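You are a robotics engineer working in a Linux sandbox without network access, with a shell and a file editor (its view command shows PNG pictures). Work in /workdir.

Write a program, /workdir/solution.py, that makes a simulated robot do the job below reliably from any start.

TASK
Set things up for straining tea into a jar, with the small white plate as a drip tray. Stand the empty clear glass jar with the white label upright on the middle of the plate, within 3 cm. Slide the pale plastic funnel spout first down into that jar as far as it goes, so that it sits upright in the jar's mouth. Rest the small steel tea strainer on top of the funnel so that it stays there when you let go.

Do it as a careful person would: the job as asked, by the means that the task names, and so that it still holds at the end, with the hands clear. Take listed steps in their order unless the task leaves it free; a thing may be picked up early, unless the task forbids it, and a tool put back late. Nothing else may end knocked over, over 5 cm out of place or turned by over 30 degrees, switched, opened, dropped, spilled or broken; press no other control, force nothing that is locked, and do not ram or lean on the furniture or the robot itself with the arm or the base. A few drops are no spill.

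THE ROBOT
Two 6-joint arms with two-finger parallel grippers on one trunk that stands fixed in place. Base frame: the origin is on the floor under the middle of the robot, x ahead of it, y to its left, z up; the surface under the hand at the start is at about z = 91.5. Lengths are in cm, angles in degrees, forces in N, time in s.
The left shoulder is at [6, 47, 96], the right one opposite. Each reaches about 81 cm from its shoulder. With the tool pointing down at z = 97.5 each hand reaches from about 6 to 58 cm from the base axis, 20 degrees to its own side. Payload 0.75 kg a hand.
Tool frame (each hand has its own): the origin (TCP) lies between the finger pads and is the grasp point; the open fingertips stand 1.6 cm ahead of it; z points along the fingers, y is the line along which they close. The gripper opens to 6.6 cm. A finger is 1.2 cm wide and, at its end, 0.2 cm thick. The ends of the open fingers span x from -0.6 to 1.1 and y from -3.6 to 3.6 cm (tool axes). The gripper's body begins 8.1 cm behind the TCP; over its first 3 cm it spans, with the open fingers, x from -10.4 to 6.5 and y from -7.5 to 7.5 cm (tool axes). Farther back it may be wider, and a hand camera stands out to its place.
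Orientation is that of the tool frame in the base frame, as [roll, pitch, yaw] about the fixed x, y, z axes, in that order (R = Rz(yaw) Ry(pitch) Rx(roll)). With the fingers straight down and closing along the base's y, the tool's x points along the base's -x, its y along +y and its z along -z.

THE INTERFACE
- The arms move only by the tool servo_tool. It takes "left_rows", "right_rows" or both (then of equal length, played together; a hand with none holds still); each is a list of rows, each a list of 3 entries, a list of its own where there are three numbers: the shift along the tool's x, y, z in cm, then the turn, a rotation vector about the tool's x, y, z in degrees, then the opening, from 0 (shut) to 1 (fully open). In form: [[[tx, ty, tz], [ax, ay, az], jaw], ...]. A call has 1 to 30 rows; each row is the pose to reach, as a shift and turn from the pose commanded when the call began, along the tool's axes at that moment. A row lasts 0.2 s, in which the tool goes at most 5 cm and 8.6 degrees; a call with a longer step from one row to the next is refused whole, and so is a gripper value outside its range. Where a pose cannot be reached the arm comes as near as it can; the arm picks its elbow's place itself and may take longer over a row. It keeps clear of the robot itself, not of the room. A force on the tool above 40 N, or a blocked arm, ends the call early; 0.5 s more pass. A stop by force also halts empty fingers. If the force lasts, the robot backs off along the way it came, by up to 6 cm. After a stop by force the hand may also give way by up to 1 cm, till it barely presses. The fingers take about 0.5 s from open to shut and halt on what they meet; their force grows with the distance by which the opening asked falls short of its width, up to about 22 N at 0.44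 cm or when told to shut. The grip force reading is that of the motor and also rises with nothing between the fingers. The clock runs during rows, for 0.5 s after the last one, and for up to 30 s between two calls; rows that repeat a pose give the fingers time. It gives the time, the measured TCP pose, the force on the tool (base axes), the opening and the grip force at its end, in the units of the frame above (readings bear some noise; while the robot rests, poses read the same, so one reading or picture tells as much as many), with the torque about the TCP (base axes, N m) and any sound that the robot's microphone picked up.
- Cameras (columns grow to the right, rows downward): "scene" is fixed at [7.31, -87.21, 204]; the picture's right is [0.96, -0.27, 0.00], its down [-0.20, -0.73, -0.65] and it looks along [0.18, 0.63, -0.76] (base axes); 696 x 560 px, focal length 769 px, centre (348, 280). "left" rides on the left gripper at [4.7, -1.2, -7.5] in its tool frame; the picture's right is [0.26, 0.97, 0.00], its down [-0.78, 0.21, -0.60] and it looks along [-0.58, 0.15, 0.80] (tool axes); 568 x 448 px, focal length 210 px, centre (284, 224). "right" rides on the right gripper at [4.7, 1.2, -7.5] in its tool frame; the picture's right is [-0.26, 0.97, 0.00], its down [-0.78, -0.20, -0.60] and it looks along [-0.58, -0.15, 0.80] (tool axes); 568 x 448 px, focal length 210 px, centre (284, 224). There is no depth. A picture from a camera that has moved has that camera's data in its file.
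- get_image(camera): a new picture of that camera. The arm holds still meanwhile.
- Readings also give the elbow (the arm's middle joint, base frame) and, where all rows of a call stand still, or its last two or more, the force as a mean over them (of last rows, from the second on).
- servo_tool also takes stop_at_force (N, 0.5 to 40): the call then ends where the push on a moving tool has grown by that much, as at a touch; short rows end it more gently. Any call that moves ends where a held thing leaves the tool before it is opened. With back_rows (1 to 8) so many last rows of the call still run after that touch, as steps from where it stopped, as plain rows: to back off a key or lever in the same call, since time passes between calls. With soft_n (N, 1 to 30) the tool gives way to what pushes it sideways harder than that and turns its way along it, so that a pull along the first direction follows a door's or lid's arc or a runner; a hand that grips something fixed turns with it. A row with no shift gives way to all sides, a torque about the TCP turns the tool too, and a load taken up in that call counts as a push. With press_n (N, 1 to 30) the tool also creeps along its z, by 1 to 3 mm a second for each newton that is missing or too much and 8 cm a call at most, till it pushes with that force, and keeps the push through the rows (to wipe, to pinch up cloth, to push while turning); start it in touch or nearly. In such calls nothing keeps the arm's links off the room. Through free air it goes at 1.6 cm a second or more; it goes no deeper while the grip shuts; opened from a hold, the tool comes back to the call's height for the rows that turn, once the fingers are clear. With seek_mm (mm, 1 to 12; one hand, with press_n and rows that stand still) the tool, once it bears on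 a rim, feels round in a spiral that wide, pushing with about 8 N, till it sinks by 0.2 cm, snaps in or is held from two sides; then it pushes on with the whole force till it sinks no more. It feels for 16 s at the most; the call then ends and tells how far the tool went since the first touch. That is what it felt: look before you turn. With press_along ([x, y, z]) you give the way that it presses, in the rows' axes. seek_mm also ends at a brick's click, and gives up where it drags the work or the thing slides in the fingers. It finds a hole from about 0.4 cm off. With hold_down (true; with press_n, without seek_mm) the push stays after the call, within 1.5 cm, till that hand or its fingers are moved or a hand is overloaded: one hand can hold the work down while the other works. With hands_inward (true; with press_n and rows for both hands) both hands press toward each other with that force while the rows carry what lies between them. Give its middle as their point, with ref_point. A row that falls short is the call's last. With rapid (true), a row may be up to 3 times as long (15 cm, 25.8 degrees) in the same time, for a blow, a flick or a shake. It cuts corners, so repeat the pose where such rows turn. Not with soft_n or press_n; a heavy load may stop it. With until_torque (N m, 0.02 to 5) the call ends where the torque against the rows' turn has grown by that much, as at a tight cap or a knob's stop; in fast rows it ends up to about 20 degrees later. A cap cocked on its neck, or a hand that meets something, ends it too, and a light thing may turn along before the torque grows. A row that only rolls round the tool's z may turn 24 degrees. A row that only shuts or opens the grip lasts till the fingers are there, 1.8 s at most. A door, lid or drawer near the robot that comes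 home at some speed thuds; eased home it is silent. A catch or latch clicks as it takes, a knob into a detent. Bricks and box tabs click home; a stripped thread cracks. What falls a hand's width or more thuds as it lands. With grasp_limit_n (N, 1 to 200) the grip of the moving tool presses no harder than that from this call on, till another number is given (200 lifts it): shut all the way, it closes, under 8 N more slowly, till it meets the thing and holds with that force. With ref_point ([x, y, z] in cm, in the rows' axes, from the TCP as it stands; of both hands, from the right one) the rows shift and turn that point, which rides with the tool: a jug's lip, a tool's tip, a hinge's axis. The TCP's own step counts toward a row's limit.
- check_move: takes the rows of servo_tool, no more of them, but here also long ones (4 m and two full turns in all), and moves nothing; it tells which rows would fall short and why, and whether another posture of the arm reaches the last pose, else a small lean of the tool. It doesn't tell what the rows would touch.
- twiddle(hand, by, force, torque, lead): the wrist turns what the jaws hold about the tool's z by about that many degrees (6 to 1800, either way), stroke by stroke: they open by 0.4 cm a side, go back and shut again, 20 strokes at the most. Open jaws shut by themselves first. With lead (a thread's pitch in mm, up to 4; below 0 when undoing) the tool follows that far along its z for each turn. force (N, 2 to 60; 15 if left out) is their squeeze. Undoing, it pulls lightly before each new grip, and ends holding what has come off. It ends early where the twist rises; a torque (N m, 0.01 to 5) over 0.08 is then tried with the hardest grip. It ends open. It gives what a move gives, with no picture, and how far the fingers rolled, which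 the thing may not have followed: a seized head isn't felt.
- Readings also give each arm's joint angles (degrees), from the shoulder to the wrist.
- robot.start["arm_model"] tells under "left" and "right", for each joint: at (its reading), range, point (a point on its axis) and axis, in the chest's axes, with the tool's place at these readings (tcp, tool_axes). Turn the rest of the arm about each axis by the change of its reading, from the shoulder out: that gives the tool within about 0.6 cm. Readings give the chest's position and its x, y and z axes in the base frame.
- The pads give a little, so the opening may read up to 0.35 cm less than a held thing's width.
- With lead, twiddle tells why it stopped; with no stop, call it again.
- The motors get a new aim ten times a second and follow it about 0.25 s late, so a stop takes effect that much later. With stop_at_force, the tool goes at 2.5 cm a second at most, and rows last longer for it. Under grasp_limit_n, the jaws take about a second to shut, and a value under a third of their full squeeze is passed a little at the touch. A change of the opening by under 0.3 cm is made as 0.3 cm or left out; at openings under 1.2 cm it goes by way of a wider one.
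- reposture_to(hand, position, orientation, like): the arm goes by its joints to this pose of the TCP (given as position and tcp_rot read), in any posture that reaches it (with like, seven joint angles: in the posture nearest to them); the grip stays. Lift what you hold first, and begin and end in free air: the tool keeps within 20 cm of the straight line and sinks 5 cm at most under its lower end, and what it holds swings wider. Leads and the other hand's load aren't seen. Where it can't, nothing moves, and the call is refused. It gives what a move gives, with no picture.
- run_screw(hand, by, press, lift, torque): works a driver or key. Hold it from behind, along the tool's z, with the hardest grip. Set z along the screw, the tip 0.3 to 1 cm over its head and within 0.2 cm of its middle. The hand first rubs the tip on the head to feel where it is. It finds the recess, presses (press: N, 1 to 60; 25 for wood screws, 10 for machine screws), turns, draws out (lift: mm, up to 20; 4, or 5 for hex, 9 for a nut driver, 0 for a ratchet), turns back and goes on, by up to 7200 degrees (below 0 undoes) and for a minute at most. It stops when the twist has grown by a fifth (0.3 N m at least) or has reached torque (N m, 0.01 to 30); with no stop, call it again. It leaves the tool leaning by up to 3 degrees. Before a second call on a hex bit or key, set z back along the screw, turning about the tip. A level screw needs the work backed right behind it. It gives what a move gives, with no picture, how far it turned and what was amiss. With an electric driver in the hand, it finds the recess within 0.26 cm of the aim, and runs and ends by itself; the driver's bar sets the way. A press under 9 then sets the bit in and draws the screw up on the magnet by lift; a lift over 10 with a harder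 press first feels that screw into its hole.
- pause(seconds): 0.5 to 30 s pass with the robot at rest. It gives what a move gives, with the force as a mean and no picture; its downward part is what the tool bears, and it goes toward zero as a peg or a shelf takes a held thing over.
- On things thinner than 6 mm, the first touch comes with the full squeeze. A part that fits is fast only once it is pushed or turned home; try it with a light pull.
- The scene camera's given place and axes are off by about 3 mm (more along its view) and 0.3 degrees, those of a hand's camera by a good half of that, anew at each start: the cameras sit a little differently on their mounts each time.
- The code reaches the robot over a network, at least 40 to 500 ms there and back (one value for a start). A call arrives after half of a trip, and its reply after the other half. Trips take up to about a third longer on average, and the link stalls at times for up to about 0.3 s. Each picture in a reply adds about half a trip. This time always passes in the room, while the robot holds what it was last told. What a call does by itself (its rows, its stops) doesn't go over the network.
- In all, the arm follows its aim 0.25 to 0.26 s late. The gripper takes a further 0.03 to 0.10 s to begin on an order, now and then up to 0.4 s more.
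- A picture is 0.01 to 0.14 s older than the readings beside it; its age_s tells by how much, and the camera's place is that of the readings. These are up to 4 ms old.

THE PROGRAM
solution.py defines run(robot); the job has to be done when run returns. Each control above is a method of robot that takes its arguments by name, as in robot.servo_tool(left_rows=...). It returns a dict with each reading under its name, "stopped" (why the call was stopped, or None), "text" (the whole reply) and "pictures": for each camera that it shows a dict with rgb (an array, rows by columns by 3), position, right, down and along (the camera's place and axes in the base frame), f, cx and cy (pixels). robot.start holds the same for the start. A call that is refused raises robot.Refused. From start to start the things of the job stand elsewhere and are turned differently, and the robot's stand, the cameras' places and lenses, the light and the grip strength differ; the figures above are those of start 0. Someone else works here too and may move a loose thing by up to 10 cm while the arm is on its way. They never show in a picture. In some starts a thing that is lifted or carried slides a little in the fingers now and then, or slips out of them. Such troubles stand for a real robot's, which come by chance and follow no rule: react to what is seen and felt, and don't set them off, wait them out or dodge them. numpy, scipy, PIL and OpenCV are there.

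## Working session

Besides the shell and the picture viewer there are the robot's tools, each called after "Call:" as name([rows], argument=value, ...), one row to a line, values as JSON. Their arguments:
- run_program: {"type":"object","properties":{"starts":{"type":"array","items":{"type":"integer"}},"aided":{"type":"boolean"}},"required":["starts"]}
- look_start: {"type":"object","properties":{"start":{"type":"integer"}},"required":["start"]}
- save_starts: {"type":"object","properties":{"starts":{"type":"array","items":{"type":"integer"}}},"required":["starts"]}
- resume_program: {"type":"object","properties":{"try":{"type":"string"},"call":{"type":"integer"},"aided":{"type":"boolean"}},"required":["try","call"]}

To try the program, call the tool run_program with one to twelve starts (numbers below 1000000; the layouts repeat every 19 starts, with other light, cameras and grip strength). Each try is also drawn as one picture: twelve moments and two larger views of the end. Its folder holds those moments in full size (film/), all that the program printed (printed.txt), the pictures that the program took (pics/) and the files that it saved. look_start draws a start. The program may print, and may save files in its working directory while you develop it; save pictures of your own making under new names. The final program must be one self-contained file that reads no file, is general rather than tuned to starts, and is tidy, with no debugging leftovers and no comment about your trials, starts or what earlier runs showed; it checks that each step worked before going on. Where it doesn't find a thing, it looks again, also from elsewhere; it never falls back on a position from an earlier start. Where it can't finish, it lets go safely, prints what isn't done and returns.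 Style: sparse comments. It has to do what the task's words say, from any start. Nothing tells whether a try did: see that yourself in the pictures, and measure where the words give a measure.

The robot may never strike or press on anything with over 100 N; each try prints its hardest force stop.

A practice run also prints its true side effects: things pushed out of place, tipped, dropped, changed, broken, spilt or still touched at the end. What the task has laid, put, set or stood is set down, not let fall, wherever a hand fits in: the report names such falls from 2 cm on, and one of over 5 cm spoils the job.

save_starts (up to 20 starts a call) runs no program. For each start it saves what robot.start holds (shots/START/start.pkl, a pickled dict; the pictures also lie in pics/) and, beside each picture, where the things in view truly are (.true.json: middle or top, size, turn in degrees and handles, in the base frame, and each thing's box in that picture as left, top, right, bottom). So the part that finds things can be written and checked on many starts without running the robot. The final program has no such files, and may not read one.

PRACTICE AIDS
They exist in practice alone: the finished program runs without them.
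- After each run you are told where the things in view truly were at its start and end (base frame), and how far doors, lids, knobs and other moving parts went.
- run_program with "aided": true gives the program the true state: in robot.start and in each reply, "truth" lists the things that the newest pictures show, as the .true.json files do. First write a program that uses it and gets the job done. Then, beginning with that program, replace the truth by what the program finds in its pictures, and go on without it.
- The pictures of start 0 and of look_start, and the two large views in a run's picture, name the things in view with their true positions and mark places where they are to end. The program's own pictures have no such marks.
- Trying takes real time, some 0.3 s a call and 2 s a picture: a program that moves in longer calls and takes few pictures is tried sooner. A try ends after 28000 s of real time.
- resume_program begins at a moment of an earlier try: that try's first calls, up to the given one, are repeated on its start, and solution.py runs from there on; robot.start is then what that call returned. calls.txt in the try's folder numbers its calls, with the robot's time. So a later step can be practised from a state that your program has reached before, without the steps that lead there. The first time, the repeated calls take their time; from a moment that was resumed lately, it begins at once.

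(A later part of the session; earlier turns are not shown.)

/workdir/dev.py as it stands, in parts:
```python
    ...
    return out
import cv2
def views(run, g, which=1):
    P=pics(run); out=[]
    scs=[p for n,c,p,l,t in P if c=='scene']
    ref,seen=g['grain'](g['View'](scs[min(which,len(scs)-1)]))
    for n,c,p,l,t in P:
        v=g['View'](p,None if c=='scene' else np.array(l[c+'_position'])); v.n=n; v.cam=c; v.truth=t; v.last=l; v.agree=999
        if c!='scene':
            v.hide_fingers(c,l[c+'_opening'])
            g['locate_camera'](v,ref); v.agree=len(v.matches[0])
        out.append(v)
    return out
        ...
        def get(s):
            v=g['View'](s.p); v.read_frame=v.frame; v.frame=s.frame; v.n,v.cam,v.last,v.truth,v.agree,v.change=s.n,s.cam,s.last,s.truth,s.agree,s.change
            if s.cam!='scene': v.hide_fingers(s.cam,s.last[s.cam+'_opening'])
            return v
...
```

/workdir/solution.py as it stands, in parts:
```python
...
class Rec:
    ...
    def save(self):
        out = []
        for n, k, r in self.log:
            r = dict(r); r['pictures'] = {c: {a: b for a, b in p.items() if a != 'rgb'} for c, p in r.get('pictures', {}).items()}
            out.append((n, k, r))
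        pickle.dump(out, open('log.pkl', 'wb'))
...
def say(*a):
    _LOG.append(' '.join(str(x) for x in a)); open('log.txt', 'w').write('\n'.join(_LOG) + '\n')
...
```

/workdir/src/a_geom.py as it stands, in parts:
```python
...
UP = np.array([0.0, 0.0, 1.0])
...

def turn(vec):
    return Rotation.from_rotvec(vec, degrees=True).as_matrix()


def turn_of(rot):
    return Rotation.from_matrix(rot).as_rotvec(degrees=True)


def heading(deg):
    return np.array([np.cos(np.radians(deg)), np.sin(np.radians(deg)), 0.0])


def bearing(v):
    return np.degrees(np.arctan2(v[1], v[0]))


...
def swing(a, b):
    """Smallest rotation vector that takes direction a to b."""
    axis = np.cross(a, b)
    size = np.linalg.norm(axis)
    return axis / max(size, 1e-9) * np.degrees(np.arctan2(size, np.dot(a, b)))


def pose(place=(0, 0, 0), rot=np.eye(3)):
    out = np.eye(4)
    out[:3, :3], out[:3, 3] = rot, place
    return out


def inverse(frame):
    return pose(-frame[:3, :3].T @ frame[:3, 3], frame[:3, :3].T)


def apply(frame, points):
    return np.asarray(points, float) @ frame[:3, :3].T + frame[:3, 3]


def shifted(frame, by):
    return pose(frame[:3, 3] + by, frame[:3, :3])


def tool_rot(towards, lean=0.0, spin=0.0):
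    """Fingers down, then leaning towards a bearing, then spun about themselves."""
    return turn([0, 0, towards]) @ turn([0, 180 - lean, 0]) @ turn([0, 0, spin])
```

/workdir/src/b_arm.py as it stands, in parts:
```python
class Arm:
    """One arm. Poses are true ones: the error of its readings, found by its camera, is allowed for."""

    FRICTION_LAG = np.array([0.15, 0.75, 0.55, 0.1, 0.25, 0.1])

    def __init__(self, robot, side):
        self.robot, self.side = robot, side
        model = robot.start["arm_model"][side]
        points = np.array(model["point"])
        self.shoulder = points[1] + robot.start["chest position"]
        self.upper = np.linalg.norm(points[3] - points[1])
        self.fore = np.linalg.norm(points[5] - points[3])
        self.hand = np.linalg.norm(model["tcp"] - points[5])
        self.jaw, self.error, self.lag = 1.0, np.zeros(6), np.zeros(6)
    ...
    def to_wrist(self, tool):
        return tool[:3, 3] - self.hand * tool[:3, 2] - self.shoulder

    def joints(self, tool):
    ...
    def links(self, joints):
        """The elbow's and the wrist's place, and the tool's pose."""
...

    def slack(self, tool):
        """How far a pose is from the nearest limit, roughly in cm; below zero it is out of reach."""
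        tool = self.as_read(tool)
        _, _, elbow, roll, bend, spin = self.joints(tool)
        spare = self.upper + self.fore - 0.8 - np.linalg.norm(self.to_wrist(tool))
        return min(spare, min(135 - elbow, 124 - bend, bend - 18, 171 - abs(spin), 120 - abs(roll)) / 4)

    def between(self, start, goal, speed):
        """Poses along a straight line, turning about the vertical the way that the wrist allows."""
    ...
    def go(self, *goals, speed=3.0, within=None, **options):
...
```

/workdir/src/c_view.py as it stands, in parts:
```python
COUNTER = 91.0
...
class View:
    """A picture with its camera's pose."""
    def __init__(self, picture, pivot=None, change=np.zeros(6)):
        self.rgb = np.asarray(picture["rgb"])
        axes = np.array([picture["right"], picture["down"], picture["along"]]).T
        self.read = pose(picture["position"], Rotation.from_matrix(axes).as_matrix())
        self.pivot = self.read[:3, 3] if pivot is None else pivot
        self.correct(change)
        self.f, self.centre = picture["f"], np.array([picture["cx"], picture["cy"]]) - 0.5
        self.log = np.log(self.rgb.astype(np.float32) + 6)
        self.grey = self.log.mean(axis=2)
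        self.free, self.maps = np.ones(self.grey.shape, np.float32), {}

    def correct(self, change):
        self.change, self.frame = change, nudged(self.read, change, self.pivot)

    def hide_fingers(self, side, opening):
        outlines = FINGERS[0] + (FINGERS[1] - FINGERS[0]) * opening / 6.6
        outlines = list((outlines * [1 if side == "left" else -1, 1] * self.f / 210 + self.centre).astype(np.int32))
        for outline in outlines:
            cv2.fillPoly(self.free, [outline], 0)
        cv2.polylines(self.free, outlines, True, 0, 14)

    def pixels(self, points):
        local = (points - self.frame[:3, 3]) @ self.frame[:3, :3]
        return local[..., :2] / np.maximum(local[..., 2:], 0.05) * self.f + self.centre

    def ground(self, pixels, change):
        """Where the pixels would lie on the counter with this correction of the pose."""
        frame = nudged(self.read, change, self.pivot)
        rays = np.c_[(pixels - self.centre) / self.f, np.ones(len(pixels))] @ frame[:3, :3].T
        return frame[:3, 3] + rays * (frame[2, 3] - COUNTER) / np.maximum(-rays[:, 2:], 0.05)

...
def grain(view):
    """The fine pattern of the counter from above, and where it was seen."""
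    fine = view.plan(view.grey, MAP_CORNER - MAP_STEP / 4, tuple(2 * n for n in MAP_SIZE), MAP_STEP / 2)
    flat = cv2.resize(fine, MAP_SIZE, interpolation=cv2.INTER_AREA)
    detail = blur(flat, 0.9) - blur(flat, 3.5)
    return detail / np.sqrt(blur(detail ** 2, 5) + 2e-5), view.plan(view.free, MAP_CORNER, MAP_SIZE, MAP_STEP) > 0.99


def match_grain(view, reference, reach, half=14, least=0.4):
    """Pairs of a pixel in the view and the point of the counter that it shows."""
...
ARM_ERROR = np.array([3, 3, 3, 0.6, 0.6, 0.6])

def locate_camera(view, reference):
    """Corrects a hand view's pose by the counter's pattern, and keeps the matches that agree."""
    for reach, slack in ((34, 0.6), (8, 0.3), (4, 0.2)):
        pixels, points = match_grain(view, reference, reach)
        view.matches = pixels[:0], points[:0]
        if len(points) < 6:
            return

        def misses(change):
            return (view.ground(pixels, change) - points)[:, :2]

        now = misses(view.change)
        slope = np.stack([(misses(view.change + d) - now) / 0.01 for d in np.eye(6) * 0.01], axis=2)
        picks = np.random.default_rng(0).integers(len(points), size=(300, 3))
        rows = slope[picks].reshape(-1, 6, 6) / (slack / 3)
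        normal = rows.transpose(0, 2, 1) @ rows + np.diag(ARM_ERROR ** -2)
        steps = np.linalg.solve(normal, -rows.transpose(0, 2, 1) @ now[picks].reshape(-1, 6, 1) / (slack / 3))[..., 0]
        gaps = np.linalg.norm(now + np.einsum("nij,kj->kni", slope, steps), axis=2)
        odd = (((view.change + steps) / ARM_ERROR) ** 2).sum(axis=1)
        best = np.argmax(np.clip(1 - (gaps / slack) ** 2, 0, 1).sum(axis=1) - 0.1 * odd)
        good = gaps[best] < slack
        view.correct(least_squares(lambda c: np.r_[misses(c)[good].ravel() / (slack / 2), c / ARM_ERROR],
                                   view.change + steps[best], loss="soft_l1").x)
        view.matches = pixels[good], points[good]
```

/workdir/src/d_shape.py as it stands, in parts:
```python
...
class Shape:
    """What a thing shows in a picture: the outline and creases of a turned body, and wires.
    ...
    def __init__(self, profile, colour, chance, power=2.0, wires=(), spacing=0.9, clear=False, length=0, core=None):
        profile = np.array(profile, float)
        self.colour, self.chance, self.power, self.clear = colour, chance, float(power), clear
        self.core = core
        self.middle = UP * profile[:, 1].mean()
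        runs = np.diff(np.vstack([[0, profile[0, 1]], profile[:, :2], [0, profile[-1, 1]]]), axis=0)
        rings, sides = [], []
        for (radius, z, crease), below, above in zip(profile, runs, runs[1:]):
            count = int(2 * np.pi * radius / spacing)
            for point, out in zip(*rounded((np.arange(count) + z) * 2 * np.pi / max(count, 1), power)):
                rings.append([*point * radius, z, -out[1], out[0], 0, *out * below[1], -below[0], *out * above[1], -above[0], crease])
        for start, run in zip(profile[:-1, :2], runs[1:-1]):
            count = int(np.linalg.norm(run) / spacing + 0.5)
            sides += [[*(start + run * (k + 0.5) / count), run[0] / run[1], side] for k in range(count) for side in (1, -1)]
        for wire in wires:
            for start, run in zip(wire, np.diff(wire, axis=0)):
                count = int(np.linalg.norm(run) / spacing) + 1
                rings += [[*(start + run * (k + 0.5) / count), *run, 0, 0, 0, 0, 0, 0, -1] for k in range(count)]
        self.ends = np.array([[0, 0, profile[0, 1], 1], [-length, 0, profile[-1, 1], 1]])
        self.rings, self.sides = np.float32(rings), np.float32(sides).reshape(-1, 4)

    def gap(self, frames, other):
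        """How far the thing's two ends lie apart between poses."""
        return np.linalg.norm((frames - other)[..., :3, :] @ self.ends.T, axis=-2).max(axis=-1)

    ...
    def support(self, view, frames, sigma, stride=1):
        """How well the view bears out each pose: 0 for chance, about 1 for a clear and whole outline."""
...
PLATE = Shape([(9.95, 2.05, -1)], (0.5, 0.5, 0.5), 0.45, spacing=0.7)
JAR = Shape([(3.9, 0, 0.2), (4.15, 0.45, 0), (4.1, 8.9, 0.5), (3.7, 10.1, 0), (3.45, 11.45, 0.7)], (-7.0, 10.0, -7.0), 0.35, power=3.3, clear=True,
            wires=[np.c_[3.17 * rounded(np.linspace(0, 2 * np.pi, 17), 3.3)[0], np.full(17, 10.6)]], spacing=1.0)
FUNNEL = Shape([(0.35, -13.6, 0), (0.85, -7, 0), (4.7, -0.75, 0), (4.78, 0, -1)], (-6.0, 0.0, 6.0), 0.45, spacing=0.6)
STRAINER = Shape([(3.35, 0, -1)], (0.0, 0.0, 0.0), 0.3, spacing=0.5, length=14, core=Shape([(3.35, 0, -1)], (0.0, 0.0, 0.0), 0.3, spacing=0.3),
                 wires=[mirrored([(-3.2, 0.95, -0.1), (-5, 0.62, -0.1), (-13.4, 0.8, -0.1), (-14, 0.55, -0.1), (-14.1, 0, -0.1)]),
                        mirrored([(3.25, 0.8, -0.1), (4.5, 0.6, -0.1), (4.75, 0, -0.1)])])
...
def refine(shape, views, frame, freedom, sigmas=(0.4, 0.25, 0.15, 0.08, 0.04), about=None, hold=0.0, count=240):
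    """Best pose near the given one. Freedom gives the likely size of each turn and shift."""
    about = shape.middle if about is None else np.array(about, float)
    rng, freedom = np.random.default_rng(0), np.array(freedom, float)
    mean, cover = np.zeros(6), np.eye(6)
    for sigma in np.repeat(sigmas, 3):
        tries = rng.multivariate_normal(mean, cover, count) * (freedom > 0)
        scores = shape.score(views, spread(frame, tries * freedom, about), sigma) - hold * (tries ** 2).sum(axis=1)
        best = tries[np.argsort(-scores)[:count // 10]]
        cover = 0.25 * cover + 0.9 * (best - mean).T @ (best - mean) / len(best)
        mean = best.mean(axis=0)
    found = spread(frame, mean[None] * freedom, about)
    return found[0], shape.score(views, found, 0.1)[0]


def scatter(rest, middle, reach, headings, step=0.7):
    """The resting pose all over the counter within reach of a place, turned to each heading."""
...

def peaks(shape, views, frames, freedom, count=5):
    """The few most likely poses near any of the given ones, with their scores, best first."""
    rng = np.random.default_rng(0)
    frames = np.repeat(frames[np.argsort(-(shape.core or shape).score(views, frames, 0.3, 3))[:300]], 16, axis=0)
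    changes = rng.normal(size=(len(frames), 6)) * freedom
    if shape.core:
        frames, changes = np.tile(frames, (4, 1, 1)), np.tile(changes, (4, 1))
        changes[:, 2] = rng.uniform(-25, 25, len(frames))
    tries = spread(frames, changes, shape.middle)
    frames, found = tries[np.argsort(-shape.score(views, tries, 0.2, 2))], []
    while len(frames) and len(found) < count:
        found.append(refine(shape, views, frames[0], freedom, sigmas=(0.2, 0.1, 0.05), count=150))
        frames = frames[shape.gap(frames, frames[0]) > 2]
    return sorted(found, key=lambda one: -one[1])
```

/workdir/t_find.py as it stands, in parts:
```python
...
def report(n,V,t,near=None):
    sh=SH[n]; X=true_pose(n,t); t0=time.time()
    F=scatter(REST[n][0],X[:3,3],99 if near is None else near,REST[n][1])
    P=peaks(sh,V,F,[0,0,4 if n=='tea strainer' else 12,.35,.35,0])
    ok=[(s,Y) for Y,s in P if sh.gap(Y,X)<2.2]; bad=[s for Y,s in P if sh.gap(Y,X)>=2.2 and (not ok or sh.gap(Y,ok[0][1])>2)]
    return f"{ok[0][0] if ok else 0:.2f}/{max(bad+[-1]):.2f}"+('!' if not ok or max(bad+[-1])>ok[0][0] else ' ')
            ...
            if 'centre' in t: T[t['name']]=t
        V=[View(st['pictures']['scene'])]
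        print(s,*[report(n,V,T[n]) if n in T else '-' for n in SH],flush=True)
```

View /workdir/pics/m.png

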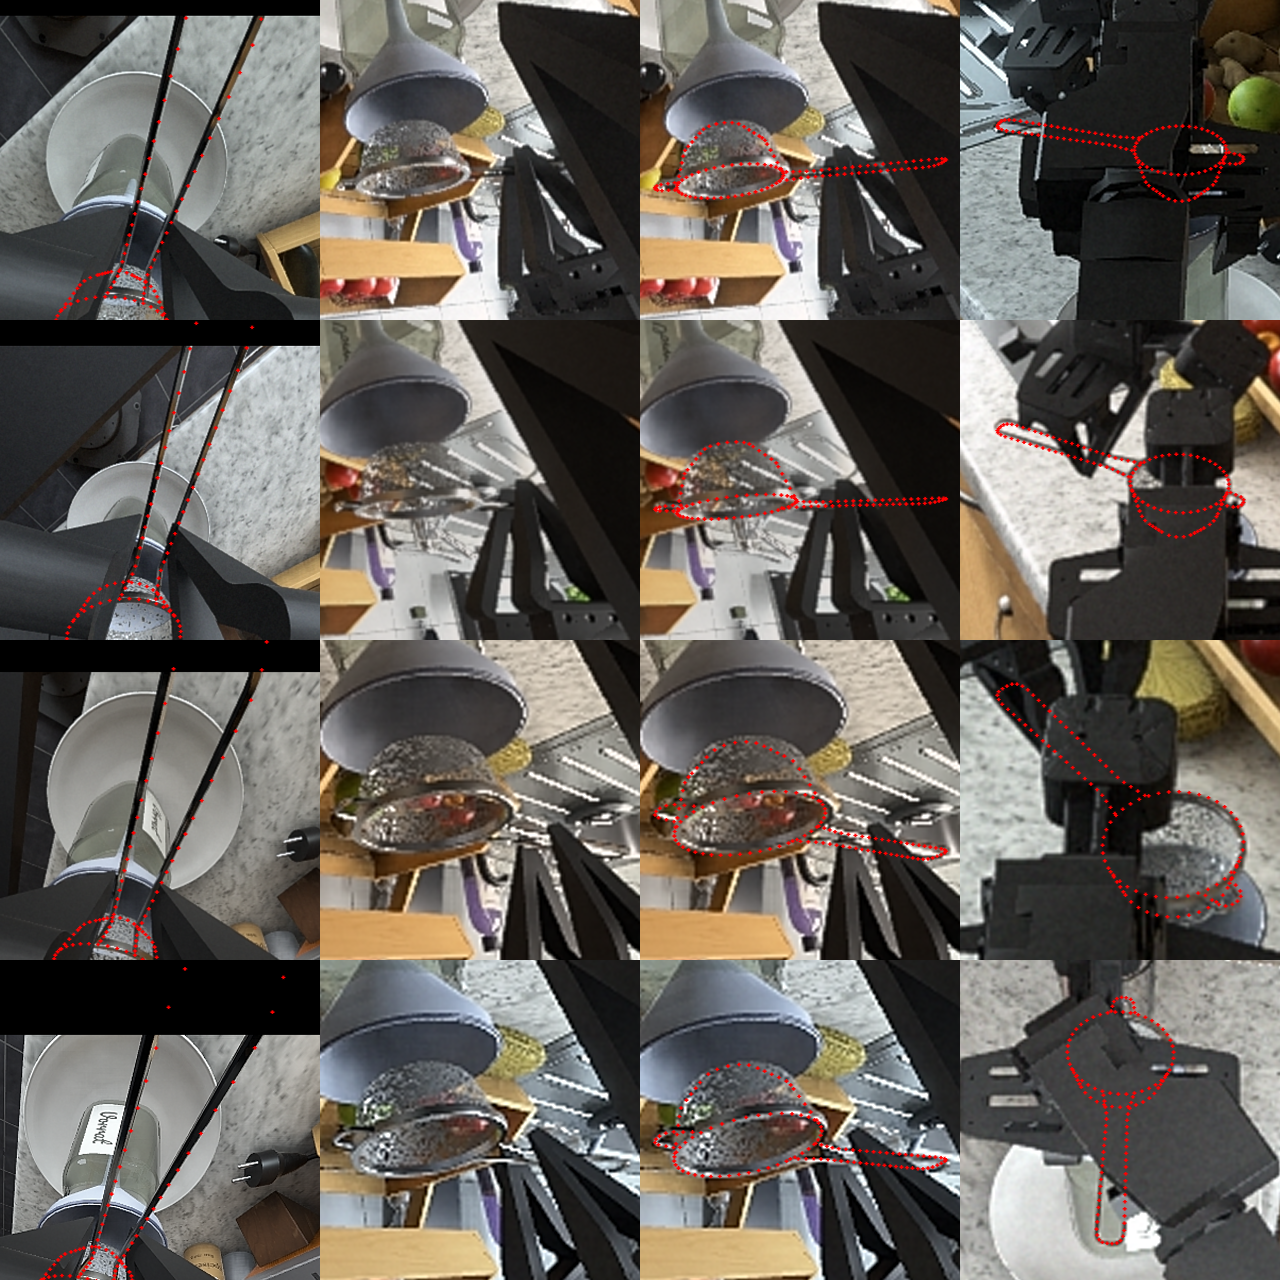

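```bash
cd /workdir && python3 - <<'E'
s=open('src/c_view.py').read()
s=s.replace('''    def pixels(self, points):''','''    def hide_balls(self, balls):
        depths = (balls[:, :3] - self.frame[:3, 3]) @ self.frame[:3, 2]
        for pixel, radius, depth in zip(self.pixels(balls[:, :3]), balls[:, 3], depths):
            if depth > 2 * radius:
                cv2.circle(self.free, (int(pixel[0]), int(pixel[1])), int(radius * self.f / depth), 0, -1)

    def pixels(self, points):''')
s=s.replace("        self.free, self.maps = np.ones(self.grey.shape, np.float32), {}\n","        self.free, self.maps, self.sure = np.ones(self.grey.shape, np.float32), {}, True\n")
i=s.index('def locate_camera')
s=s[:i]+'''def locate_camera(view, reference):
    """Corrects a hand view's pose by the counter's pattern. Gives the number of matches that agree."""
    for reach, slack in ((34, 0.6), (8, 0.3), (4, 0.2)):
        pixels, points = match_grain(view, reference, reach)
        if len(points) < 6:
            return 0

        def misses(change):
            return (view.ground(pixels, change) - points)[:, :2]

        now = misses(view.change)
        slope = np.stack([(misses(view.change + d) - now) / 0.01 for d in np.eye(6) * 0.01], axis=2)
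        picks = np.random.default_rng(0).integers(len(points), size=(300, 3))
        rows = slope[picks].reshape(-1, 6, 6) / (slack / 3)
        normal = rows.transpose(0, 2, 1) @ rows + np.diag(ARM_ERROR ** -2)
        steps = np.linalg.solve(normal, -rows.transpose(0, 2, 1) @ now[picks].reshape(-1, 6, 1) / (slack / 3))[..., 0]
        gaps = np.linalg.norm(now + np.einsum("nij,kj->kni", slope, steps), axis=2)
        odd = (((view.change + steps) / ARM_ERROR) ** 2).sum(axis=1)
        best = np.argmax(np.clip(1 - (gaps / slack) ** 2, 0, 1).sum(axis=1) - 0.1 * odd)
        good = gaps[best] < slack
        view.correct(least_squares(lambda c: np.r_[misses(c)[good].ravel() / (slack / 2), c / ARM_ERROR],
                                   view.change + steps[best], loss="soft_l1").x)
    return int(good.sum())
'''
open('src/c_view.py','w').write(s)
s=open('dev.py').read()
s=s.replace("g['locate_camera'](v,ref); v.agree=len(v.matches[0])","v.agree=g['locate_camera'](v,ref)")
open('dev.py','w').write(s)
s=open('src/b_arm.py').read()
s=s.replace('''    def slack(self''','''    def balls(self, tool):
        """Balls that fill the hand at this pose: place and radius."""
        half = 3.3 * self.jaw
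        fingers = [(0, side * (half + out), z, radius) for side in (1, -1) for out, z, radius in ((0.1, 1.1, 0.5), (0.9, -1.7, 1.2), (2, -5.5, 2.4))]
        local = np.array(fingers + self.BODY)
        return np.c_[apply(tool, local[:, :3]), local[:, 3]]

    def bulk(self):
        """Balls that fill the whole arm as it stands."""
        elbow, wrist, _ = self.links(self.joints(self.read))
        along = np.vstack([np.linspace(self.shoulder, elbow, 8), np.linspace(elbow, wrist, 8)])
        return np.vstack([self.balls(self.tool), np.c_[along, np.full(len(along), 4.0)]])

    def slack(self''')
s=s.replace('''    FRICTION_LAG = np.array([0.15, 0.75, 0.55, 0.1, 0.25, 0.1])
''','''    FRICTION_LAG = np.array([0.15, 0.75, 0.55, 0.1, 0.25, 0.1])
    BODY = [(0, 0, -11.5, 4), (0, 0, -17, 4), (0, 5, -10.5, 2.8), (0, -5, -10.5, 2.8), (5, 0, -10, 3), (-5, 0, -11.5, 3), (-10, 0, -12, 3.2)]
''')
open('src/b_arm.py','w').write(s)
s=open('src/a_geom.py').read()
s=s.replace('''def turn(vec):
    return Rotation.from_rotvec(vec, degrees=True).as_matrix()
''','''def turn(vec):
    return cv2.Rodrigues(np.radians(np.asarray(vec, float)))[0]
''')
s=s.replace('''def tool_rot(''','''def backed(tool, by):
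    return shifted(tool, -by * tool[:3, 2])


def tilt(frame):
    return np.linalg.norm(swing(frame[:3, 2], UP))


def apart(frame, other):
    """Distance between two poses, seen from above."""
    return np.linalg.norm((frame - other)[:2, 3])


def tool_rot(''')
open('src/a_geom.py','w').write(s)
s=open('src/d_shape.py').read()
s=s.replace("STRAINER = Shape([(3.35, 0, -1)], ","STRAINER = Shape([(1.5, -3.55, 0), (2.75, -2.2, 0), (3.35, 0, -1)], ")
s=s.replace("self.middle = UP * profile[:, 1].mean()","self.middle = UP * np.average(profile[:, 1], weights=profile[:, 0] ** 4)")
s=s.replace('''def peaks(shape, views, frames, freedom, count=5):
    """The few most likely poses near any of the given ones, with their scores, best first."""''','''def peaks(shape, views, frames, freedom, count=5):
    """The few most likely poses near any of the given ones, with their scores."""''')
s=s.replace("    return sorted(found, key=lambda one: -one[1])","    return found")
open('src/d_shape.py','w').write(s)
s=open('t_find.py').read()
s=s.replace("P=peaks(sh,V,F,[0,0,4 if n=='tea strainer' else 12,.35,.35,0])","P=sorted(peaks(sh,V,F,[0,0,4 if n=='tea strainer' else 12,.35,.35,0]),key=lambda a:-a[1])")
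open('t_find.py','w').write(s)
E
cat > src/e_things.py <<'E'


PLATE_FLOOR, FUNNEL_SEAT = 0.6, 14.8


class Thing:
    """One of the job's things, with its pose as last seen.

    Drums (x, low z, high z, radius) enclose it. A grip is a cost and the tool's pose in the thing's frame.
    """

    drums, headings, freedom = (), (0,), (0, 0, 0, 0.35, 0.35, 0.1)

    def __init__(self):
        self.pose = None

    def room(self, balls):
        local = apply(inverse(self.pose), balls[:, :3])
        x, low, high, radius = np.array(self.drums, float).T[:, :, None]
        out = np.array([np.hypot(local[:, 0] - x, local[:, 1]) - radius, np.maximum(low - local[:, 2], local[:, 2] - high)])
        return (np.linalg.norm(np.maximum(out, 0), axis=0) + np.minimum(out.max(axis=0), 0) - balls[:, 3]).min()

    def balls(self, frame):
        points = apply(frame, self.shape.rings[::2, :3])
        return np.c_[points, np.zeros(len(points))]


class Plate(Thing):
    name, shape, rest = "plate", PLATE, pose(UP * COUNTER)
    drums = [(0, 0, 2, 10)]


class Tumbler(Thing):
    drums = [(0, 0, 9.2, 4)]


class Jar(Thing):
    name, shape, rest = "jar", JAR, pose(UP * COUNTER)
    drums, headings, freedom = [(0, 0, 11.4, 4.7)], (0, 30, 60), (0, 0, 10, 0.35, 0.35, 0.15)
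    jaw, widths = 0.42, (0.15, 1.2)

    def grips(self):
        """The neck's wall between the fingers, which point outward as the shoulder below it does."""
        for wall, side, lean in product(range(0, 360, 90), (90, -90), (10, 20, 30, 40)):
            place = 3.4 * heading(wall) + 11.1 * UP - 0.9 * np.sin(np.radians(lean)) * heading(wall + side)
            yield 0.03 * lean + 0.4 * (side < 0), pose(place, turn(15 * heading(wall - 90)) @ tool_rot(wall + side, lean))

    def ways(self, plate, arm):
        """Each a cost and the poses that lead to its place."""
        for yaw in range(0, 360, 10):
            yield 0, [pose(plate[:3, 3] + UP * (PLATE_FLOOR + z), turn(UP * yaw)) for z in (2.5, -0.3)]


class Funnel(Thing):
    name, shape, rest = "funnel", FUNNEL, pose(UP * (COUNTER + 14.8))
    drums = [(0, -3, 0, 4.8), (0, -6, -3, 3), (0, -13.6, -6, 1.2)]
    jaw, widths = 0.5, (0.12, 1.3)

    def grips(self):
        for towards, side, lean in product(range(0, 360, 20), (-90, 90), (10, 20, 30)):
            rot = tool_rot(towards, 20, side) @ turn([0, -lean, 0])
            yield 0.05 * lean + 0.1 * (side > 0), pose(-4.55 * heading(towards) - 0.45 * UP, rot)

    def ways(self, jar, arm):
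        """The spout may enter aslant, which needs less reach."""
        mouth = apply(jar, 11.4 * UP)
        axis = heading(bearing(mouth - arm.shoulder) - 90)
        for yaw, slant in product(range(0, 360, 15), (0, 10, 20, 30)):
            stages = ((slant, 15.4), (slant * 0.7, 10), (0, 5.6), (0, FUNNEL_SEAT - 11.4))
            yield 0.02 * slant, [pose(mouth, turn(axis * angle)) @ pose(UP * z, turn(UP * yaw)) for angle, z in stages]


class Strainer(Thing):
    name, shape, rest = "strainer", STRAINER, pose(UP * (COUNTER + 3.7), turn([0, -14.5, 0]))
    drums = [(0, -3.6, 0.2, 3.5)] + [(x, -0.3, 0.2, 1.5) for x in (4, -5, -7.5, -10, -12.8)]
    headings, freedom = range(0, 360, 45), (0, 0, 3, 0.35, 0.35, 0.1)
    jaw, widths = 0.7, (1.0, 2.2)

    def grips(self):
        for lean in (10, 20, 30, 40, 50):
            yield 0.02 * lean, pose([-7, 0, 0.5], tool_rot(0, lean - 15))

    def ways(self, funnel, arm):
        """Level, the basket inside the funnel, the hook and the handle across its rim."""
        for yaw in range(0, 360, 10):
            yield 0, [pose(funnel[:3, 3] + UP * z + 0.4 * heading(yaw), turn(UP * yaw)) for z in (5.2, 2, 0.25)]
E
cat > src/f_job.py <<'E'


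class Mishap(Exception):
    """A step went wrong and may be tried again."""


class Eyes:
    """Takes pictures, all in the scene camera's frame, and finds things in them."""

    def __init__(self, robot, arms):
        self.robot, self.arms = robot, arms
        self.reference = grain(self.scene())[0]

    def scene(self):
        view = View(self.robot.get_image(camera="scene")["pictures"]["scene"])
        for arm in self.arms:
            view.hide_balls(arm.bulk())
        return view

    def hand(self, arm):
        view = View(self.robot.get_image(camera=arm.side)["pictures"][arm.side], arm.read[:3, 3], arm.error)
        view.hide_fingers(arm.side, arm.opening)
        view.sure = locate_camera(view, self.reference) >= 20
        if view.sure:
            arm.error = view.change
        view.correct(arm.error)
        return view

    def search(self, thing, views, reach, least=0.4):
        """Looks for the thing within reach of where it was. True if one pose stands out."""
        was = np.array([40, 0, 0]) if thing.pose is None else thing.pose[:3, 3]
        found = peaks(thing.shape, views, scatter(thing.rest, was, reach, thing.headings), thing.freedom)
        if thing.pose is not None:
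            found.append(refine(thing.shape, views, thing.pose, np.maximum(thing.freedom, [2, 2, 0, 0, 0, 0.3]), hold=0.005))
        best, score = max(found, key=lambda one: one[1])
        rival = max([other for frame, other in found if thing.shape.gap(frame, best) > 2.5], default=0)
        if score < least or score < 1.3 * rival:
            return False
        thing.pose = best
        return True

    def follow(self, thing, views, freedom, least=0.1, about=None):
        """Corrects the thing's pose by a little. False if the views do not show it there."""
        frame, score = refine(thing.shape, views, thing.pose, freedom, about=about, hold=0.004)
        if score >= least:
            thing.pose = frame
        return score >= least


class Job:
    def __init__(self, robot):
        self.robot = robot
        self.arms = self.left, self.right = Arm(robot, "left"), Arm(robot, "right")
        self.plate, self.jar, self.funnel, self.strainer, self.tumbler = Plate(), Jar(), Funnel(), Strainer(), Tumbler()
        self.things = self.plate, self.jar, self.funnel, self.strainer
        self.back, self.held, self.eyes = 52.0, None, None

    def other(self, arm):
        return self.left if arm is self.right else self.right

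    def nearer(self, place):
        return min(self.arms, key=lambda arm: np.linalg.norm(place - arm.shoulder))

    def room(self, balls, but=None):
        """Clearance from the counter, the things, and whatever stands behind them."""
        x, _, z, radius = balls.T
        gaps = [(z - radius - COUNTER).min(), (np.maximum(self.back - x, z - COUNTER - 22) - radius).min()]
        return min(gaps + [thing.room(balls) for thing in (*self.things, self.tumbler) if thing is not but and thing.pose is not None])

    def move(self, arm, *goals, **options):
        done = arm.go(*goals, **options)
        if self.held and arm.jaw == 0 and arm.opening < self.held.widths[0]:
            raise Mishap(f"the {self.held.name} slipped")
        if not done:
            raise Mishap(arm.reply["stopped"])

    def travel(self, arm, goal, grip=None, speed=3.5, within=None):
        """Goes to the goal by the lowest path that is clear and within reach."""
        def room(tool):
            balls = arm.balls(tool) if grip is None else np.vstack([arm.balls(tool), self.held.balls(tool @ inverse(grip))])
            return self.room(balls, self.held)

        def raised(tool, level):
            tool = shifted(tool, UP * max(level - tool[2, 3], 0))
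            for _ in range(8):
                if arm.slack(tool) < 0.5 and np.linalg.norm(arm.to_wrist(tool)) > 40:
                    tool = shifted(tool, -heading(bearing(arm.to_wrist(tool))))
            return tool

        def merit(route):
            path = [tool for start, end in zip([arm.tool] + route, route) for tool in arm.between(start, end, 2)]
            return min(min(map(room, path)) - needed, 2 * min(map(arm.slack, path)), 0)

        needed = min(2.5, room(arm.tool) - 0.3, room(goal) - 0.3)
        top = max(arm.tool[2, 3], goal[2, 3])
        routes = [[goal]] + [[raised(arm.tool, top + extra), raised(goal, top + extra), goal] for extra in (0, 3, 6, 10, 14)]
        self.move(arm, *max(routes, key=merit), speed=speed, within=within)

    def park(self, arm):
        side = np.sign(arm.shoulder[1])
        arm.jaw = 1
        self.travel(arm, pose([18, 60 * side, 110], tool_rot(50 * side)), speed=4.5)

    def watch(self, arm, place, around=0, lean=5, far=17):
        """Points the open hand, and so its camera, at a place."""
        def merit(tool):
            return min(arm.slack(tool), 1) + min(self.room(arm.balls(tool)), 3) - 0.02 * tilt(tool @ turn_over) - 0.01 * abs(tool[2, 3] - place[2] - far)

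        arm.jaw, turn_over = 1, pose(rot=tool_rot(0))
        options = [backed(pose(place, tool_rot(bearing(place - arm.shoulder) + around, lean + more)), far + back)
                   for more in range(0, 50, 5) for back in (0, 4, 8)]
        self.travel(arm, max(options, key=merit))

    def survey(self, things):
        """Looks over the whole counter with all cameras."""
        views = []
        for arm in self.arms:
            self.park(self.other(arm))
            side = np.sign(arm.shoulder[1])
            for x, y, towards in ((34, 30, -15), (39, 18, -30), (34, 8, -50)):
                self.travel(arm, pose([x, y * side, COUNTER + 25], tool_rot(towards * side, 15)))
                views.append(self.eyes.hand(arm))
        self.park(self.right)
        views = [view for view in views if view.sure] + [self.eyes.scene()]
        return [thing for thing in things if not self.eyes.search(thing, views, 99)]

    def find(self, thing):
        """Looks for the thing near where it was, then everywhere."""
        place = apply(thing.pose, thing.shape.middle)
        arm, views = self.nearer(place), []
        self.park(self.other(arm))
        for around in (-30, 25):
            self.watch(arm, place, around, far=19)
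            views.append(self.eyes.hand(arm))
            if self.eyes.search(thing, views + [self.eyes.scene()], 14, least=0.5):
                return
        if self.survey([thing]):
            raise Mishap(f"the {thing.name} is nowhere to be seen")

    def best_way(self, arm, thing, target, grip, start):
        """The merit and the poses of the best way to the thing's place, for a hand that starts at this pose."""
        def merit(cost, poses):
            turning = np.linalg.norm(turn_of(poses[0][:3, :3] @ grip[:3, :3] @ start[:3, :3].T))
            return min(2, *(arm.slack(frame @ grip) for frame in poses)) - cost - 0.005 * turning

        def faces(poses):
            return arm.slack(poses[-1] @ grip) > 0

        options = [(merit(cost, poses), poses) for cost, poses in thing.ways(target.pose, arm) if faces(poses)]
        return max(options, key=lambda option: option[0], default=(-9, None))

    def best_grip(self, thing, target):
        """The arm and the grip that serve both to take the thing and to put it in its place."""
        options = []
        for arm, (cost, grip) in product(self.arms, thing.grips()):
            tool, arm.jaw = thing.pose @ grip, thing.jaw
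            slack = min(arm.slack(tool), arm.slack(backed(tool, 4)), arm.slack(shifted(tool, UP * thing.lift)), 2)
            room = min(self.room(arm.balls(backed(tool, back))[2:], thing) for back in (0, 4))
            arm.jaw = 1
            if slack > 0 and room > 0:
                options.append((slack + min(room, 2) - cost, arm, grip))
        best = -np.inf, None, None
        for merit, arm, grip in sorted(options, key=lambda option: -option[0]):
            if merit + 2 > best[0]:
                onward, way = self.best_way(arm, thing, target, grip, thing.pose @ grip)
                if way and merit + onward > best[0]:
                    best = merit + onward, arm, grip
        if best[1] is None:
            raise Mishap(f"the {thing.name} is out of reach")
        return best[1:]

    def confirm(self, arm, thing):
        """Checks from close by that the thing is still there, and makes its pose fit this hand's view."""
        was, view = thing.pose, self.eyes.hand(arm)
        self.eyes.search(thing, [view, self.eyes.scene()], 12, least=0.25)
        if thing.shape.gap(thing.pose, was) > 1.5 or not self.eyes.follow(thing, [view], thing.freedom, least=0.08):
            raise Mishap(f"the {thing.name} is not where it was")

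    def take(self, thing, target):
        """Picks the thing up. Gives the arm and the tool's pose in the thing's frame."""
        arm, grip = self.best_grip(thing, target)
        self.park(self.other(arm))
        self.travel(arm, backed(thing.pose @ grip, 9))
        self.confirm(arm, thing)
        arm.jaw = thing.jaw
        for _ in range(3):
            self.move(arm, backed(thing.pose @ grip, 3.8), speed=2, within=0.3)
            self.confirm(arm, thing)
            if np.linalg.norm((arm.tool - backed(thing.pose @ grip, 3.8))[:3, 3]) < 0.8:
                break
        goal = thing.pose @ grip
        self.move(arm, backed(goal, 3), goal, speed=1, touching=True)
        if np.linalg.norm((arm.tool - goal)[:3, 3]) > 1.2:
            raise Mishap(f"the fingers met the {thing.name} too soon")
        arm.base = arm.read
        self.move(arm, goal, speed=1, within=0.25)
        arm.grip(0)
        if not thing.widths[0] < arm.opening < thing.widths[1]:
            raise Mishap(f"the fingers missed the {thing.name}")
        self.held, grip = thing, inverse(thing.pose) @ arm.tool
        self.move(arm, shifted(arm.tool, UP * thing.lift), speed=1.2, within=0.6)
        return arm, self.check_hold(arm, grip, self.eyes.hand(arm))

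    def check_hold(self, arm, grip, view):
        """The grip as the hand's own camera sees it."""
        self.held.pose = arm.tool @ inverse(grip)
        self.eyes.follow(self.held, [view], (5, 5, 5, 0.3, 0.3, 0.3), about=grip[:3, 3])
        return inverse(self.held.pose) @ arm.tool

    def check_both(self, arm, grip, target):
        """Looks at the held thing and at its target with all cameras. Gives the grip."""
        own = self.eyes.hand(arm)
        grip = self.check_hold(arm, grip, own)
        views = [view for view in (own, self.eyes.hand(self.other(arm)), self.eyes.scene()) if view.sure]
        if not self.eyes.follow(target, views, target.freedom, least=0.25) and not self.eyes.search(target, views, 14):
            raise Mishap(f"the {target.name} is not where it was")
        self.eyes.follow(self.held, views, (2, 2, 2, 0.5, 0.5, 0.3), about=grip[:3, 3])
        return inverse(self.held.pose) @ arm.tool

    def put(self, thing, target):
        """Takes the thing to its place on the target, checking at each stage, and lets go."""
        arm, grip = self.take(thing, target)
        self.watch(self.other(arm), np.r_[target.pose[:2, 3], COUNTER + 7], lean=40, far=22)
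        for _ in range(4):
            way = self.best_way(arm, thing, target, grip, arm.tool)[1]
            if way is None:
                raise Mishap(f"the {target.name} is out of reach")
            self.travel(arm, way[0] @ grip, grip, speed=1.3, within=0.3)
            was = target.pose
            grip = self.check_both(arm, grip, target)
            if apart(target.pose, was) < 1.5:
                break
        way = self.best_way(arm, thing, target, grip, arm.tool)[1]
        if len(way) > 2:
            self.move(arm, *(frame @ grip for frame in way[:-1]), speed=0.9, within=0.25)
            was = target.pose
            grip = self.check_both(arm, grip, target)
            way = [shifted(frame, (target.pose - was)[:3, 3]) for frame in way]
        self.move(arm, way[-2] @ grip, way[-1] @ grip, speed=0.5, touching=True)
        thing.pose = way[-1]
        self.release(arm)
        self.watch(arm, np.r_[target.pose[:2, 3], COUNTER + 7], lean=40, far=22)

    def release(self, arm):
        arm.grip(self.held.jaw if self.held else max(arm.jaw, 0.5))
        self.held = None
        arm.go(backed(arm.tool, 5.5), speed=1.2)

    def review(self, things):
        """Looks at the stack from both sides, and elsewhere for what is missing from it."""
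        views = [view for view in (*map(self.eyes.hand, self.arms), self.eyes.scene()) if view.sure]
        missing = [thing for thing in things if not self.eyes.follow(thing, views, np.maximum(thing.freedom, (2, 2, 0, 0.4, 0.4, 0.3)), least=0.2)]
        for thing in missing:
            self.find(thing)

    def undone(self):
        """The steps still to do: each a thing, what it goes on, and the words for it."""
        plate, jar, funnel, strainer = (thing.pose for thing in self.things)
        steps = [(self.jar, self.plate, "the jar is not on the plate"), (self.funnel, self.jar, "the funnel is not in the jar"),
                 (self.strainer, self.funnel, "the strainer is not on the funnel")]
        if any(frame is None for frame in (plate, jar, funnel, strainer)):
            return steps
        if apart(jar, plate) > 2.2 or tilt(jar) > 10:
            return steps
        if apart(funnel, jar) > 1.5 or abs(funnel[2, 3] - jar[2, 3] - FUNNEL_SEAT) > 1.2 or tilt(funnel) > 10:
            return steps[1:]
        if apart(strainer, funnel) > 2.5 or abs(strainer[2, 3] - funnel[2, 3]) > 2:
            return steps[2:]
        return []

    def work(self):
        for arm in self.arms:
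            self.park(arm)
        self.eyes = Eyes(self.robot, self.arms)
        missing = self.survey(self.things)
        if missing and (missing := self.survey(missing)):
            raise Mishap(f"the {missing[0].name} is nowhere to be seen")
        self.tumbler.pose = pose(np.r_[self.funnel.pose[:2, 3], COUNTER])
        self.back = max(thing.pose[0, 3] for thing in self.things) + 11
        for _ in range(10):
            if not self.undone():
                return
            thing, target, _ = self.undone()[0]
            try:
                self.find(thing)
                self.put(thing, target)
                self.review(self.things[:self.things.index(thing) + 1])
            except Mishap as mishap:
                print(f"Trying again: {mishap}.")
                for arm in self.arms:
                    if arm.jaw < 1:
                        self.release(arm)
                        arm.jaw = 1


def run(robot):
    job = Job(robot)
    try:
        job.work()
    except (Mishap, robot.Refused) as trouble:
        print(f"Stopping: {trouble}.")
    for arm in job.arms:
        job.park(arm)
    for _, _, words in job.undone():
        print(f"Not done: {words}.")
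E
sed -i 's/^import cv2$/from itertools import product\n\nimport cv2/' src/a_geom.py
sed -i 's/jaw, widths = 0.42, (0.15, 1.2)/jaw, widths, lift = 0.42, (0.15, 1.2), 3.1/; s/jaw, widths = 0.5, (0.12, 1.3)/jaw, widths, lift = 0.5, (0.12, 1.3), 10/; s/jaw, widths = 0.7, (1.0, 2.2)/jaw, widths, lift = 0.7, (1.0, 2.2), 4/' src/e_things.py
cat > src/x_log.py <<'E'


import time as _time
_NAMES = {'plate': 'side plate', 'jar': 'glass jar', 'funnel': 'funnel', 'strainer': 'tea strainer'}
_TR, _REC = {}, [None]
def _truths():
    for n, k, r in _REC[0].log[_truths.at:]:
        for t in r.get('truth', []):
            if 'centre' in t: _TR[t['name']] = t
    _truths.at = len(_REC[0].log)
_truths.at = 0
def _vs(th):
    if th.pose is None: return 'none'
    _truths(); t = _TR.get(_NAMES[th.name]); X = th.pose
    c = apply(X, {'plate': [0, 0, 1], 'jar': [0, 0, 5.7], 'funnel': [0, 0, -6.8], 'strainer': [-4.88, 0, -.08]}[th.name])
    s = f"{th.name} {X[:3,3]} yaw {bearing(X[:3,0]):.0f} up {np.degrees(X[:2,2]).round(0)}"
    if t: s += f" | d {c - t['centre']} yaw {t['yaw']} tilt {t['tilt']}"
    return s
def _wrap(cls, name, after):
    f = getattr(cls, name)
    def g(self, *a, **k):
        t0 = _time.process_time()
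        try: r = f(self, *a, **k)
        except Mishap as e:
            if not getattr(e, 'said', 0): say('!! MISHAP in', name, e); e.said = 1
            raise
        after(self, r, _time.process_time() - t0, *a, **k); return r
    setattr(cls, name, g)
_refine, _locate, _S = refine, locate_camera, []
def refine(shape, views, frame, *a, **k):
    r = _refine(shape, views, frame, *a, **k); _S.append((round(float(r[1]), 2), np.array([shape.support(v, r[0][None], .1)[0] for v in views]))); return r
def locate_camera(view, ref):
    view.agree = _locate(view, ref); return view.agree
def _n(): return len(_REC[0].log) - 1
def _search(s, r, dt, th, views, *a, **k):
    b = sorted(_S, key=lambda x: -x[0]); _S.clear(); say(f'  search {r}', [x[0] for x in b[:6]], b[0][1], _vs(th), f'{dt:.0f}s')
def _follow(s, r, dt, th, views, *a, **k):
    say(f'  follow {r}', *_S[-1], _vs(th)); _S.clear()
_wrap(Eyes, 'search', _search); _wrap(Eyes, 'follow', _follow)
_wrap(Eyes, 'hand', lambda s, r, dt, arm: say(f'  pic {_n()} {arm.side} {r.agree}', arm.error))
def _go(arm, r, dt, *g, **k):
    rp = arm.reply; s = arm.side
    say(f"go {_n()} {s} t{rp['time']} n{len(g)}", arm.tool[:3, 3], 'err', arm.tool[:3, 3] - g[-1][:3, 3], f'slack {arm.slack(g[-1]):.1f}', 'F', np.round(rp[s + '_ft_force']), 'o', arm.opening, rp['stopped'] or '', rp.get('sound') or '')
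_wrap(Arm, 'go', _go)
_wrap(Arm, 'grip', lambda arm, r, dt, jaw, **k: say('GRIP', _n(), arm.side, jaw, arm.opening, arm.reply[arm.side + '_grip_force']))
_wrap(Job, 'best_grip', lambda s, r, dt, th, *a, **k: say('PLAN', th.name, r[0].side, r[1][:3, 3], 'z', (th.pose @ r[1])[:3, 2], f'{dt:.0f}s'))
for _m in ('move', 'confirm', 'take', 'put', 'find', 'check_both', 'review'): _wrap(Job, _m, lambda *a, **k: None)
_run = run
def run(robot):
    robot = _REC[0] = Rec(robot)
    try: _run(robot)
    finally:
        robot.save(); _truths()
        for n in _NAMES.values():
            if n in _TR: say('END', n, _TR[n]['centre'], _TR[n]['tilt'])
E
cat > mk.sh <<'E'
#!/bin/bash
# mk.sh dev|final
cd /workdir
if [ "$1" = final ]; then python3 build.py a_geom b_arm c_view d_shape e_things f_job; else python3 build.py a_geom b_arm c_view d_shape e_things f_job x_rec x_log; fi
python3 -c "import solution"; wc -l solution.py
E
chmod +x mk.sh; ./mk.sh dev
```

```text
973 solution.py
```

Call:
run_program(starts=[1], aided=true)

```text
start 1: the program ran to its end; ended at 172 s after 81 calls; force stops 10, the hardest at 40 N; side effects: none; picture: runs/010_start1/film.png
truly, at the start (base frame, cm): glass jar middle [47.8, 22.6, 96.7], turned 62.0 degrees; side plate middle [41.0, 5.0, 92.0], turned -90.0 degrees; funnel middle [46.0, -13.0, 99.0], turned -90.0 degrees; glass jar top [47.8, 22.6, 91.4], turned 62.0 degrees; tea strainer middle [35.0, 31.3, 93.4], turned -83.0 degrees; front right ring knob middle [31.4, -47.4, 81.2], turned to 0.0 degrees (shut 0.0, open 180.0); front left ring knob middle [31.4, -40.2, 81.2], turned to 0.0 degrees (shut 0.0, open 180.0); rear left ring knob middle [31.4, -54.6, 81.2], turned to 0.0 degrees (shut 0.0, open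 180.0); blender plug middle [56.2, 10.7, 92.7], turned -58.0 degrees; rear right ring knob middle [31.4, -61.8, 81.2], turned to 0.0 degrees (shut 0.0, open 180.0); scouring sponge middle [53.0, 36.0, 92.4]; tomato middle [60.4, 32.4, 95.4], turned 110.0 degrees; tomato middle [70.7, 19.0, 112.0], turned 61.0 degrees; oven heat knob middle [31.4, -69.0, 81.2], turned to 0.0 degrees (shut 0.0, open 220.0); tomato middle [71.0, 25.2, 112.2], turned 9.0 degrees; apricot middle [59.3, 36.6, 94.9], turned -90.0 degrees
truly, at the end (base frame, cm): glass jar middle [47.8, 22.6, 96.7], turned 62.0 degrees; side plate middle [41.0, 5.0, 92.0], turned -90.0 degrees; funnel middle [46.0, -13.0, 99.0], turned -90.0 degrees; glass jar top [47.8, 22.6, 91.4], turned 62.0 degrees; tea strainer middle [35.0, 31.3, 93.4], turned -83.0 degrees; rear right ring knob middle [31.4, -61.8, 81.2], turned to 0.0 degrees (shut 0.0, open 180.0); rear left ring knob middle [31.4, -54.6, 81.2], turned to 0.0 degrees (shut 0.0, open 180.0); oven heat knob middle [31.4, -69.0, 81.2], turned to 0.0 degrees (shut 0.0, open 220.0); front right ring knob middle [31.4, -47.4, 81.2], turned to 0.0 degrees (shut 0.0, open 180.0); oven lamp knob middle [31.4, -76.2, 81.2], turned to 0.0 degrees (shut 0.0, open 60.0); front left ring knob middle [31.4, -40.2, 81.2], turned to 0.0 degrees (shut 0.0, open 180.0)
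truly, parts that move: front right ring knob turns from 0 (shut) to 180 (open) degrees: 0 at the start, 0 to 0 on the way, 0 at the end; front left ring knob turns from 0 (shut) to 180 (open) degrees: 0 at the start, 0 to 0 on the way, 0 at the end; rear left ring knob turns from 0 (shut) to 180 (open) degrees: 0 at the start, 0 to 0 on the way, 0 at the end; rear right ring knob turns from 0 (shut) to 180 (open) degrees: 0 at the start, 0 to 0 on the way, 0 at the end; oven heat knob turns from 0 (shut) to 220 (open) degrees: 0 at the start, 0 to 0 on the way, 0 at the end; oven lamp knob turns from 0 (shut) to 60 (open) degrees: 0 at the start, 0 to 0 on the way, 0 at the end; blender button slides from 0 (shut) to 2 (open) mm: -0 at the start, -0 to -0 on the way, -0 at the end; utensil drawer slides from 0 (shut) to 370 (open) mm: 0 at the start, 0 to 0 on the way, 0 at the end
Trying again: stopped in row 12 (left hand): the force on the tool passed its limit at 40 N (the readings are from after the stop); the commanded pose is now the measured one.
Trying again: stopped in row 13 (left hand): the force on the tool passed its limit at 40 N (the readings are from after the stop); the commanded pose is now the measured one.
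Trying again: stopped in row 13 (left hand): the force on the tool passed its limit at 40 N (the readings are from after the stop); the commanded pose is now the measured one.
Trying again: stopped in row 12 (left hand): the force on the tool passed its limit at 40 N (the readings are from after the stop); the commanded pose is now the measured one.
Trying again: stopped in row 12 (left hand): the force on the tool passed its limit at 40 N (the readings are from after the stop); the commanded pose is now the measured one.
Trying again: stopped in row 13 (left hand): the force on the tool passed its limit at 40 N (the readings are from after the stop); the commanded pose is now the measured one.
Trying again: stopped in row 13 (left hand): the force on the tool passed its limit at 40 N (the readings are from after the stop); the commanded pose is now the measured one.
Trying again: stopped in row 13 (left hand): the force on the tool passed its limit at 40 N (the readings are from after the stop); the commanded pose is now the measured one.
Trying again: stopped in row 17 (left hand): the force on the tool passed its limit at 40 N (the readings are from after the stop); the commanded pose is now the measured one.
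Trying again: stopped in row 12 (left hand): the force on the tool passed its limit at 40 N (the readings are from after the stop); the commanded pose is now the measured one.
Not done: the jar is not on the plate.
Not done: the funnel is not in the jar.
Not done: the strainer is not on the funnel.
```

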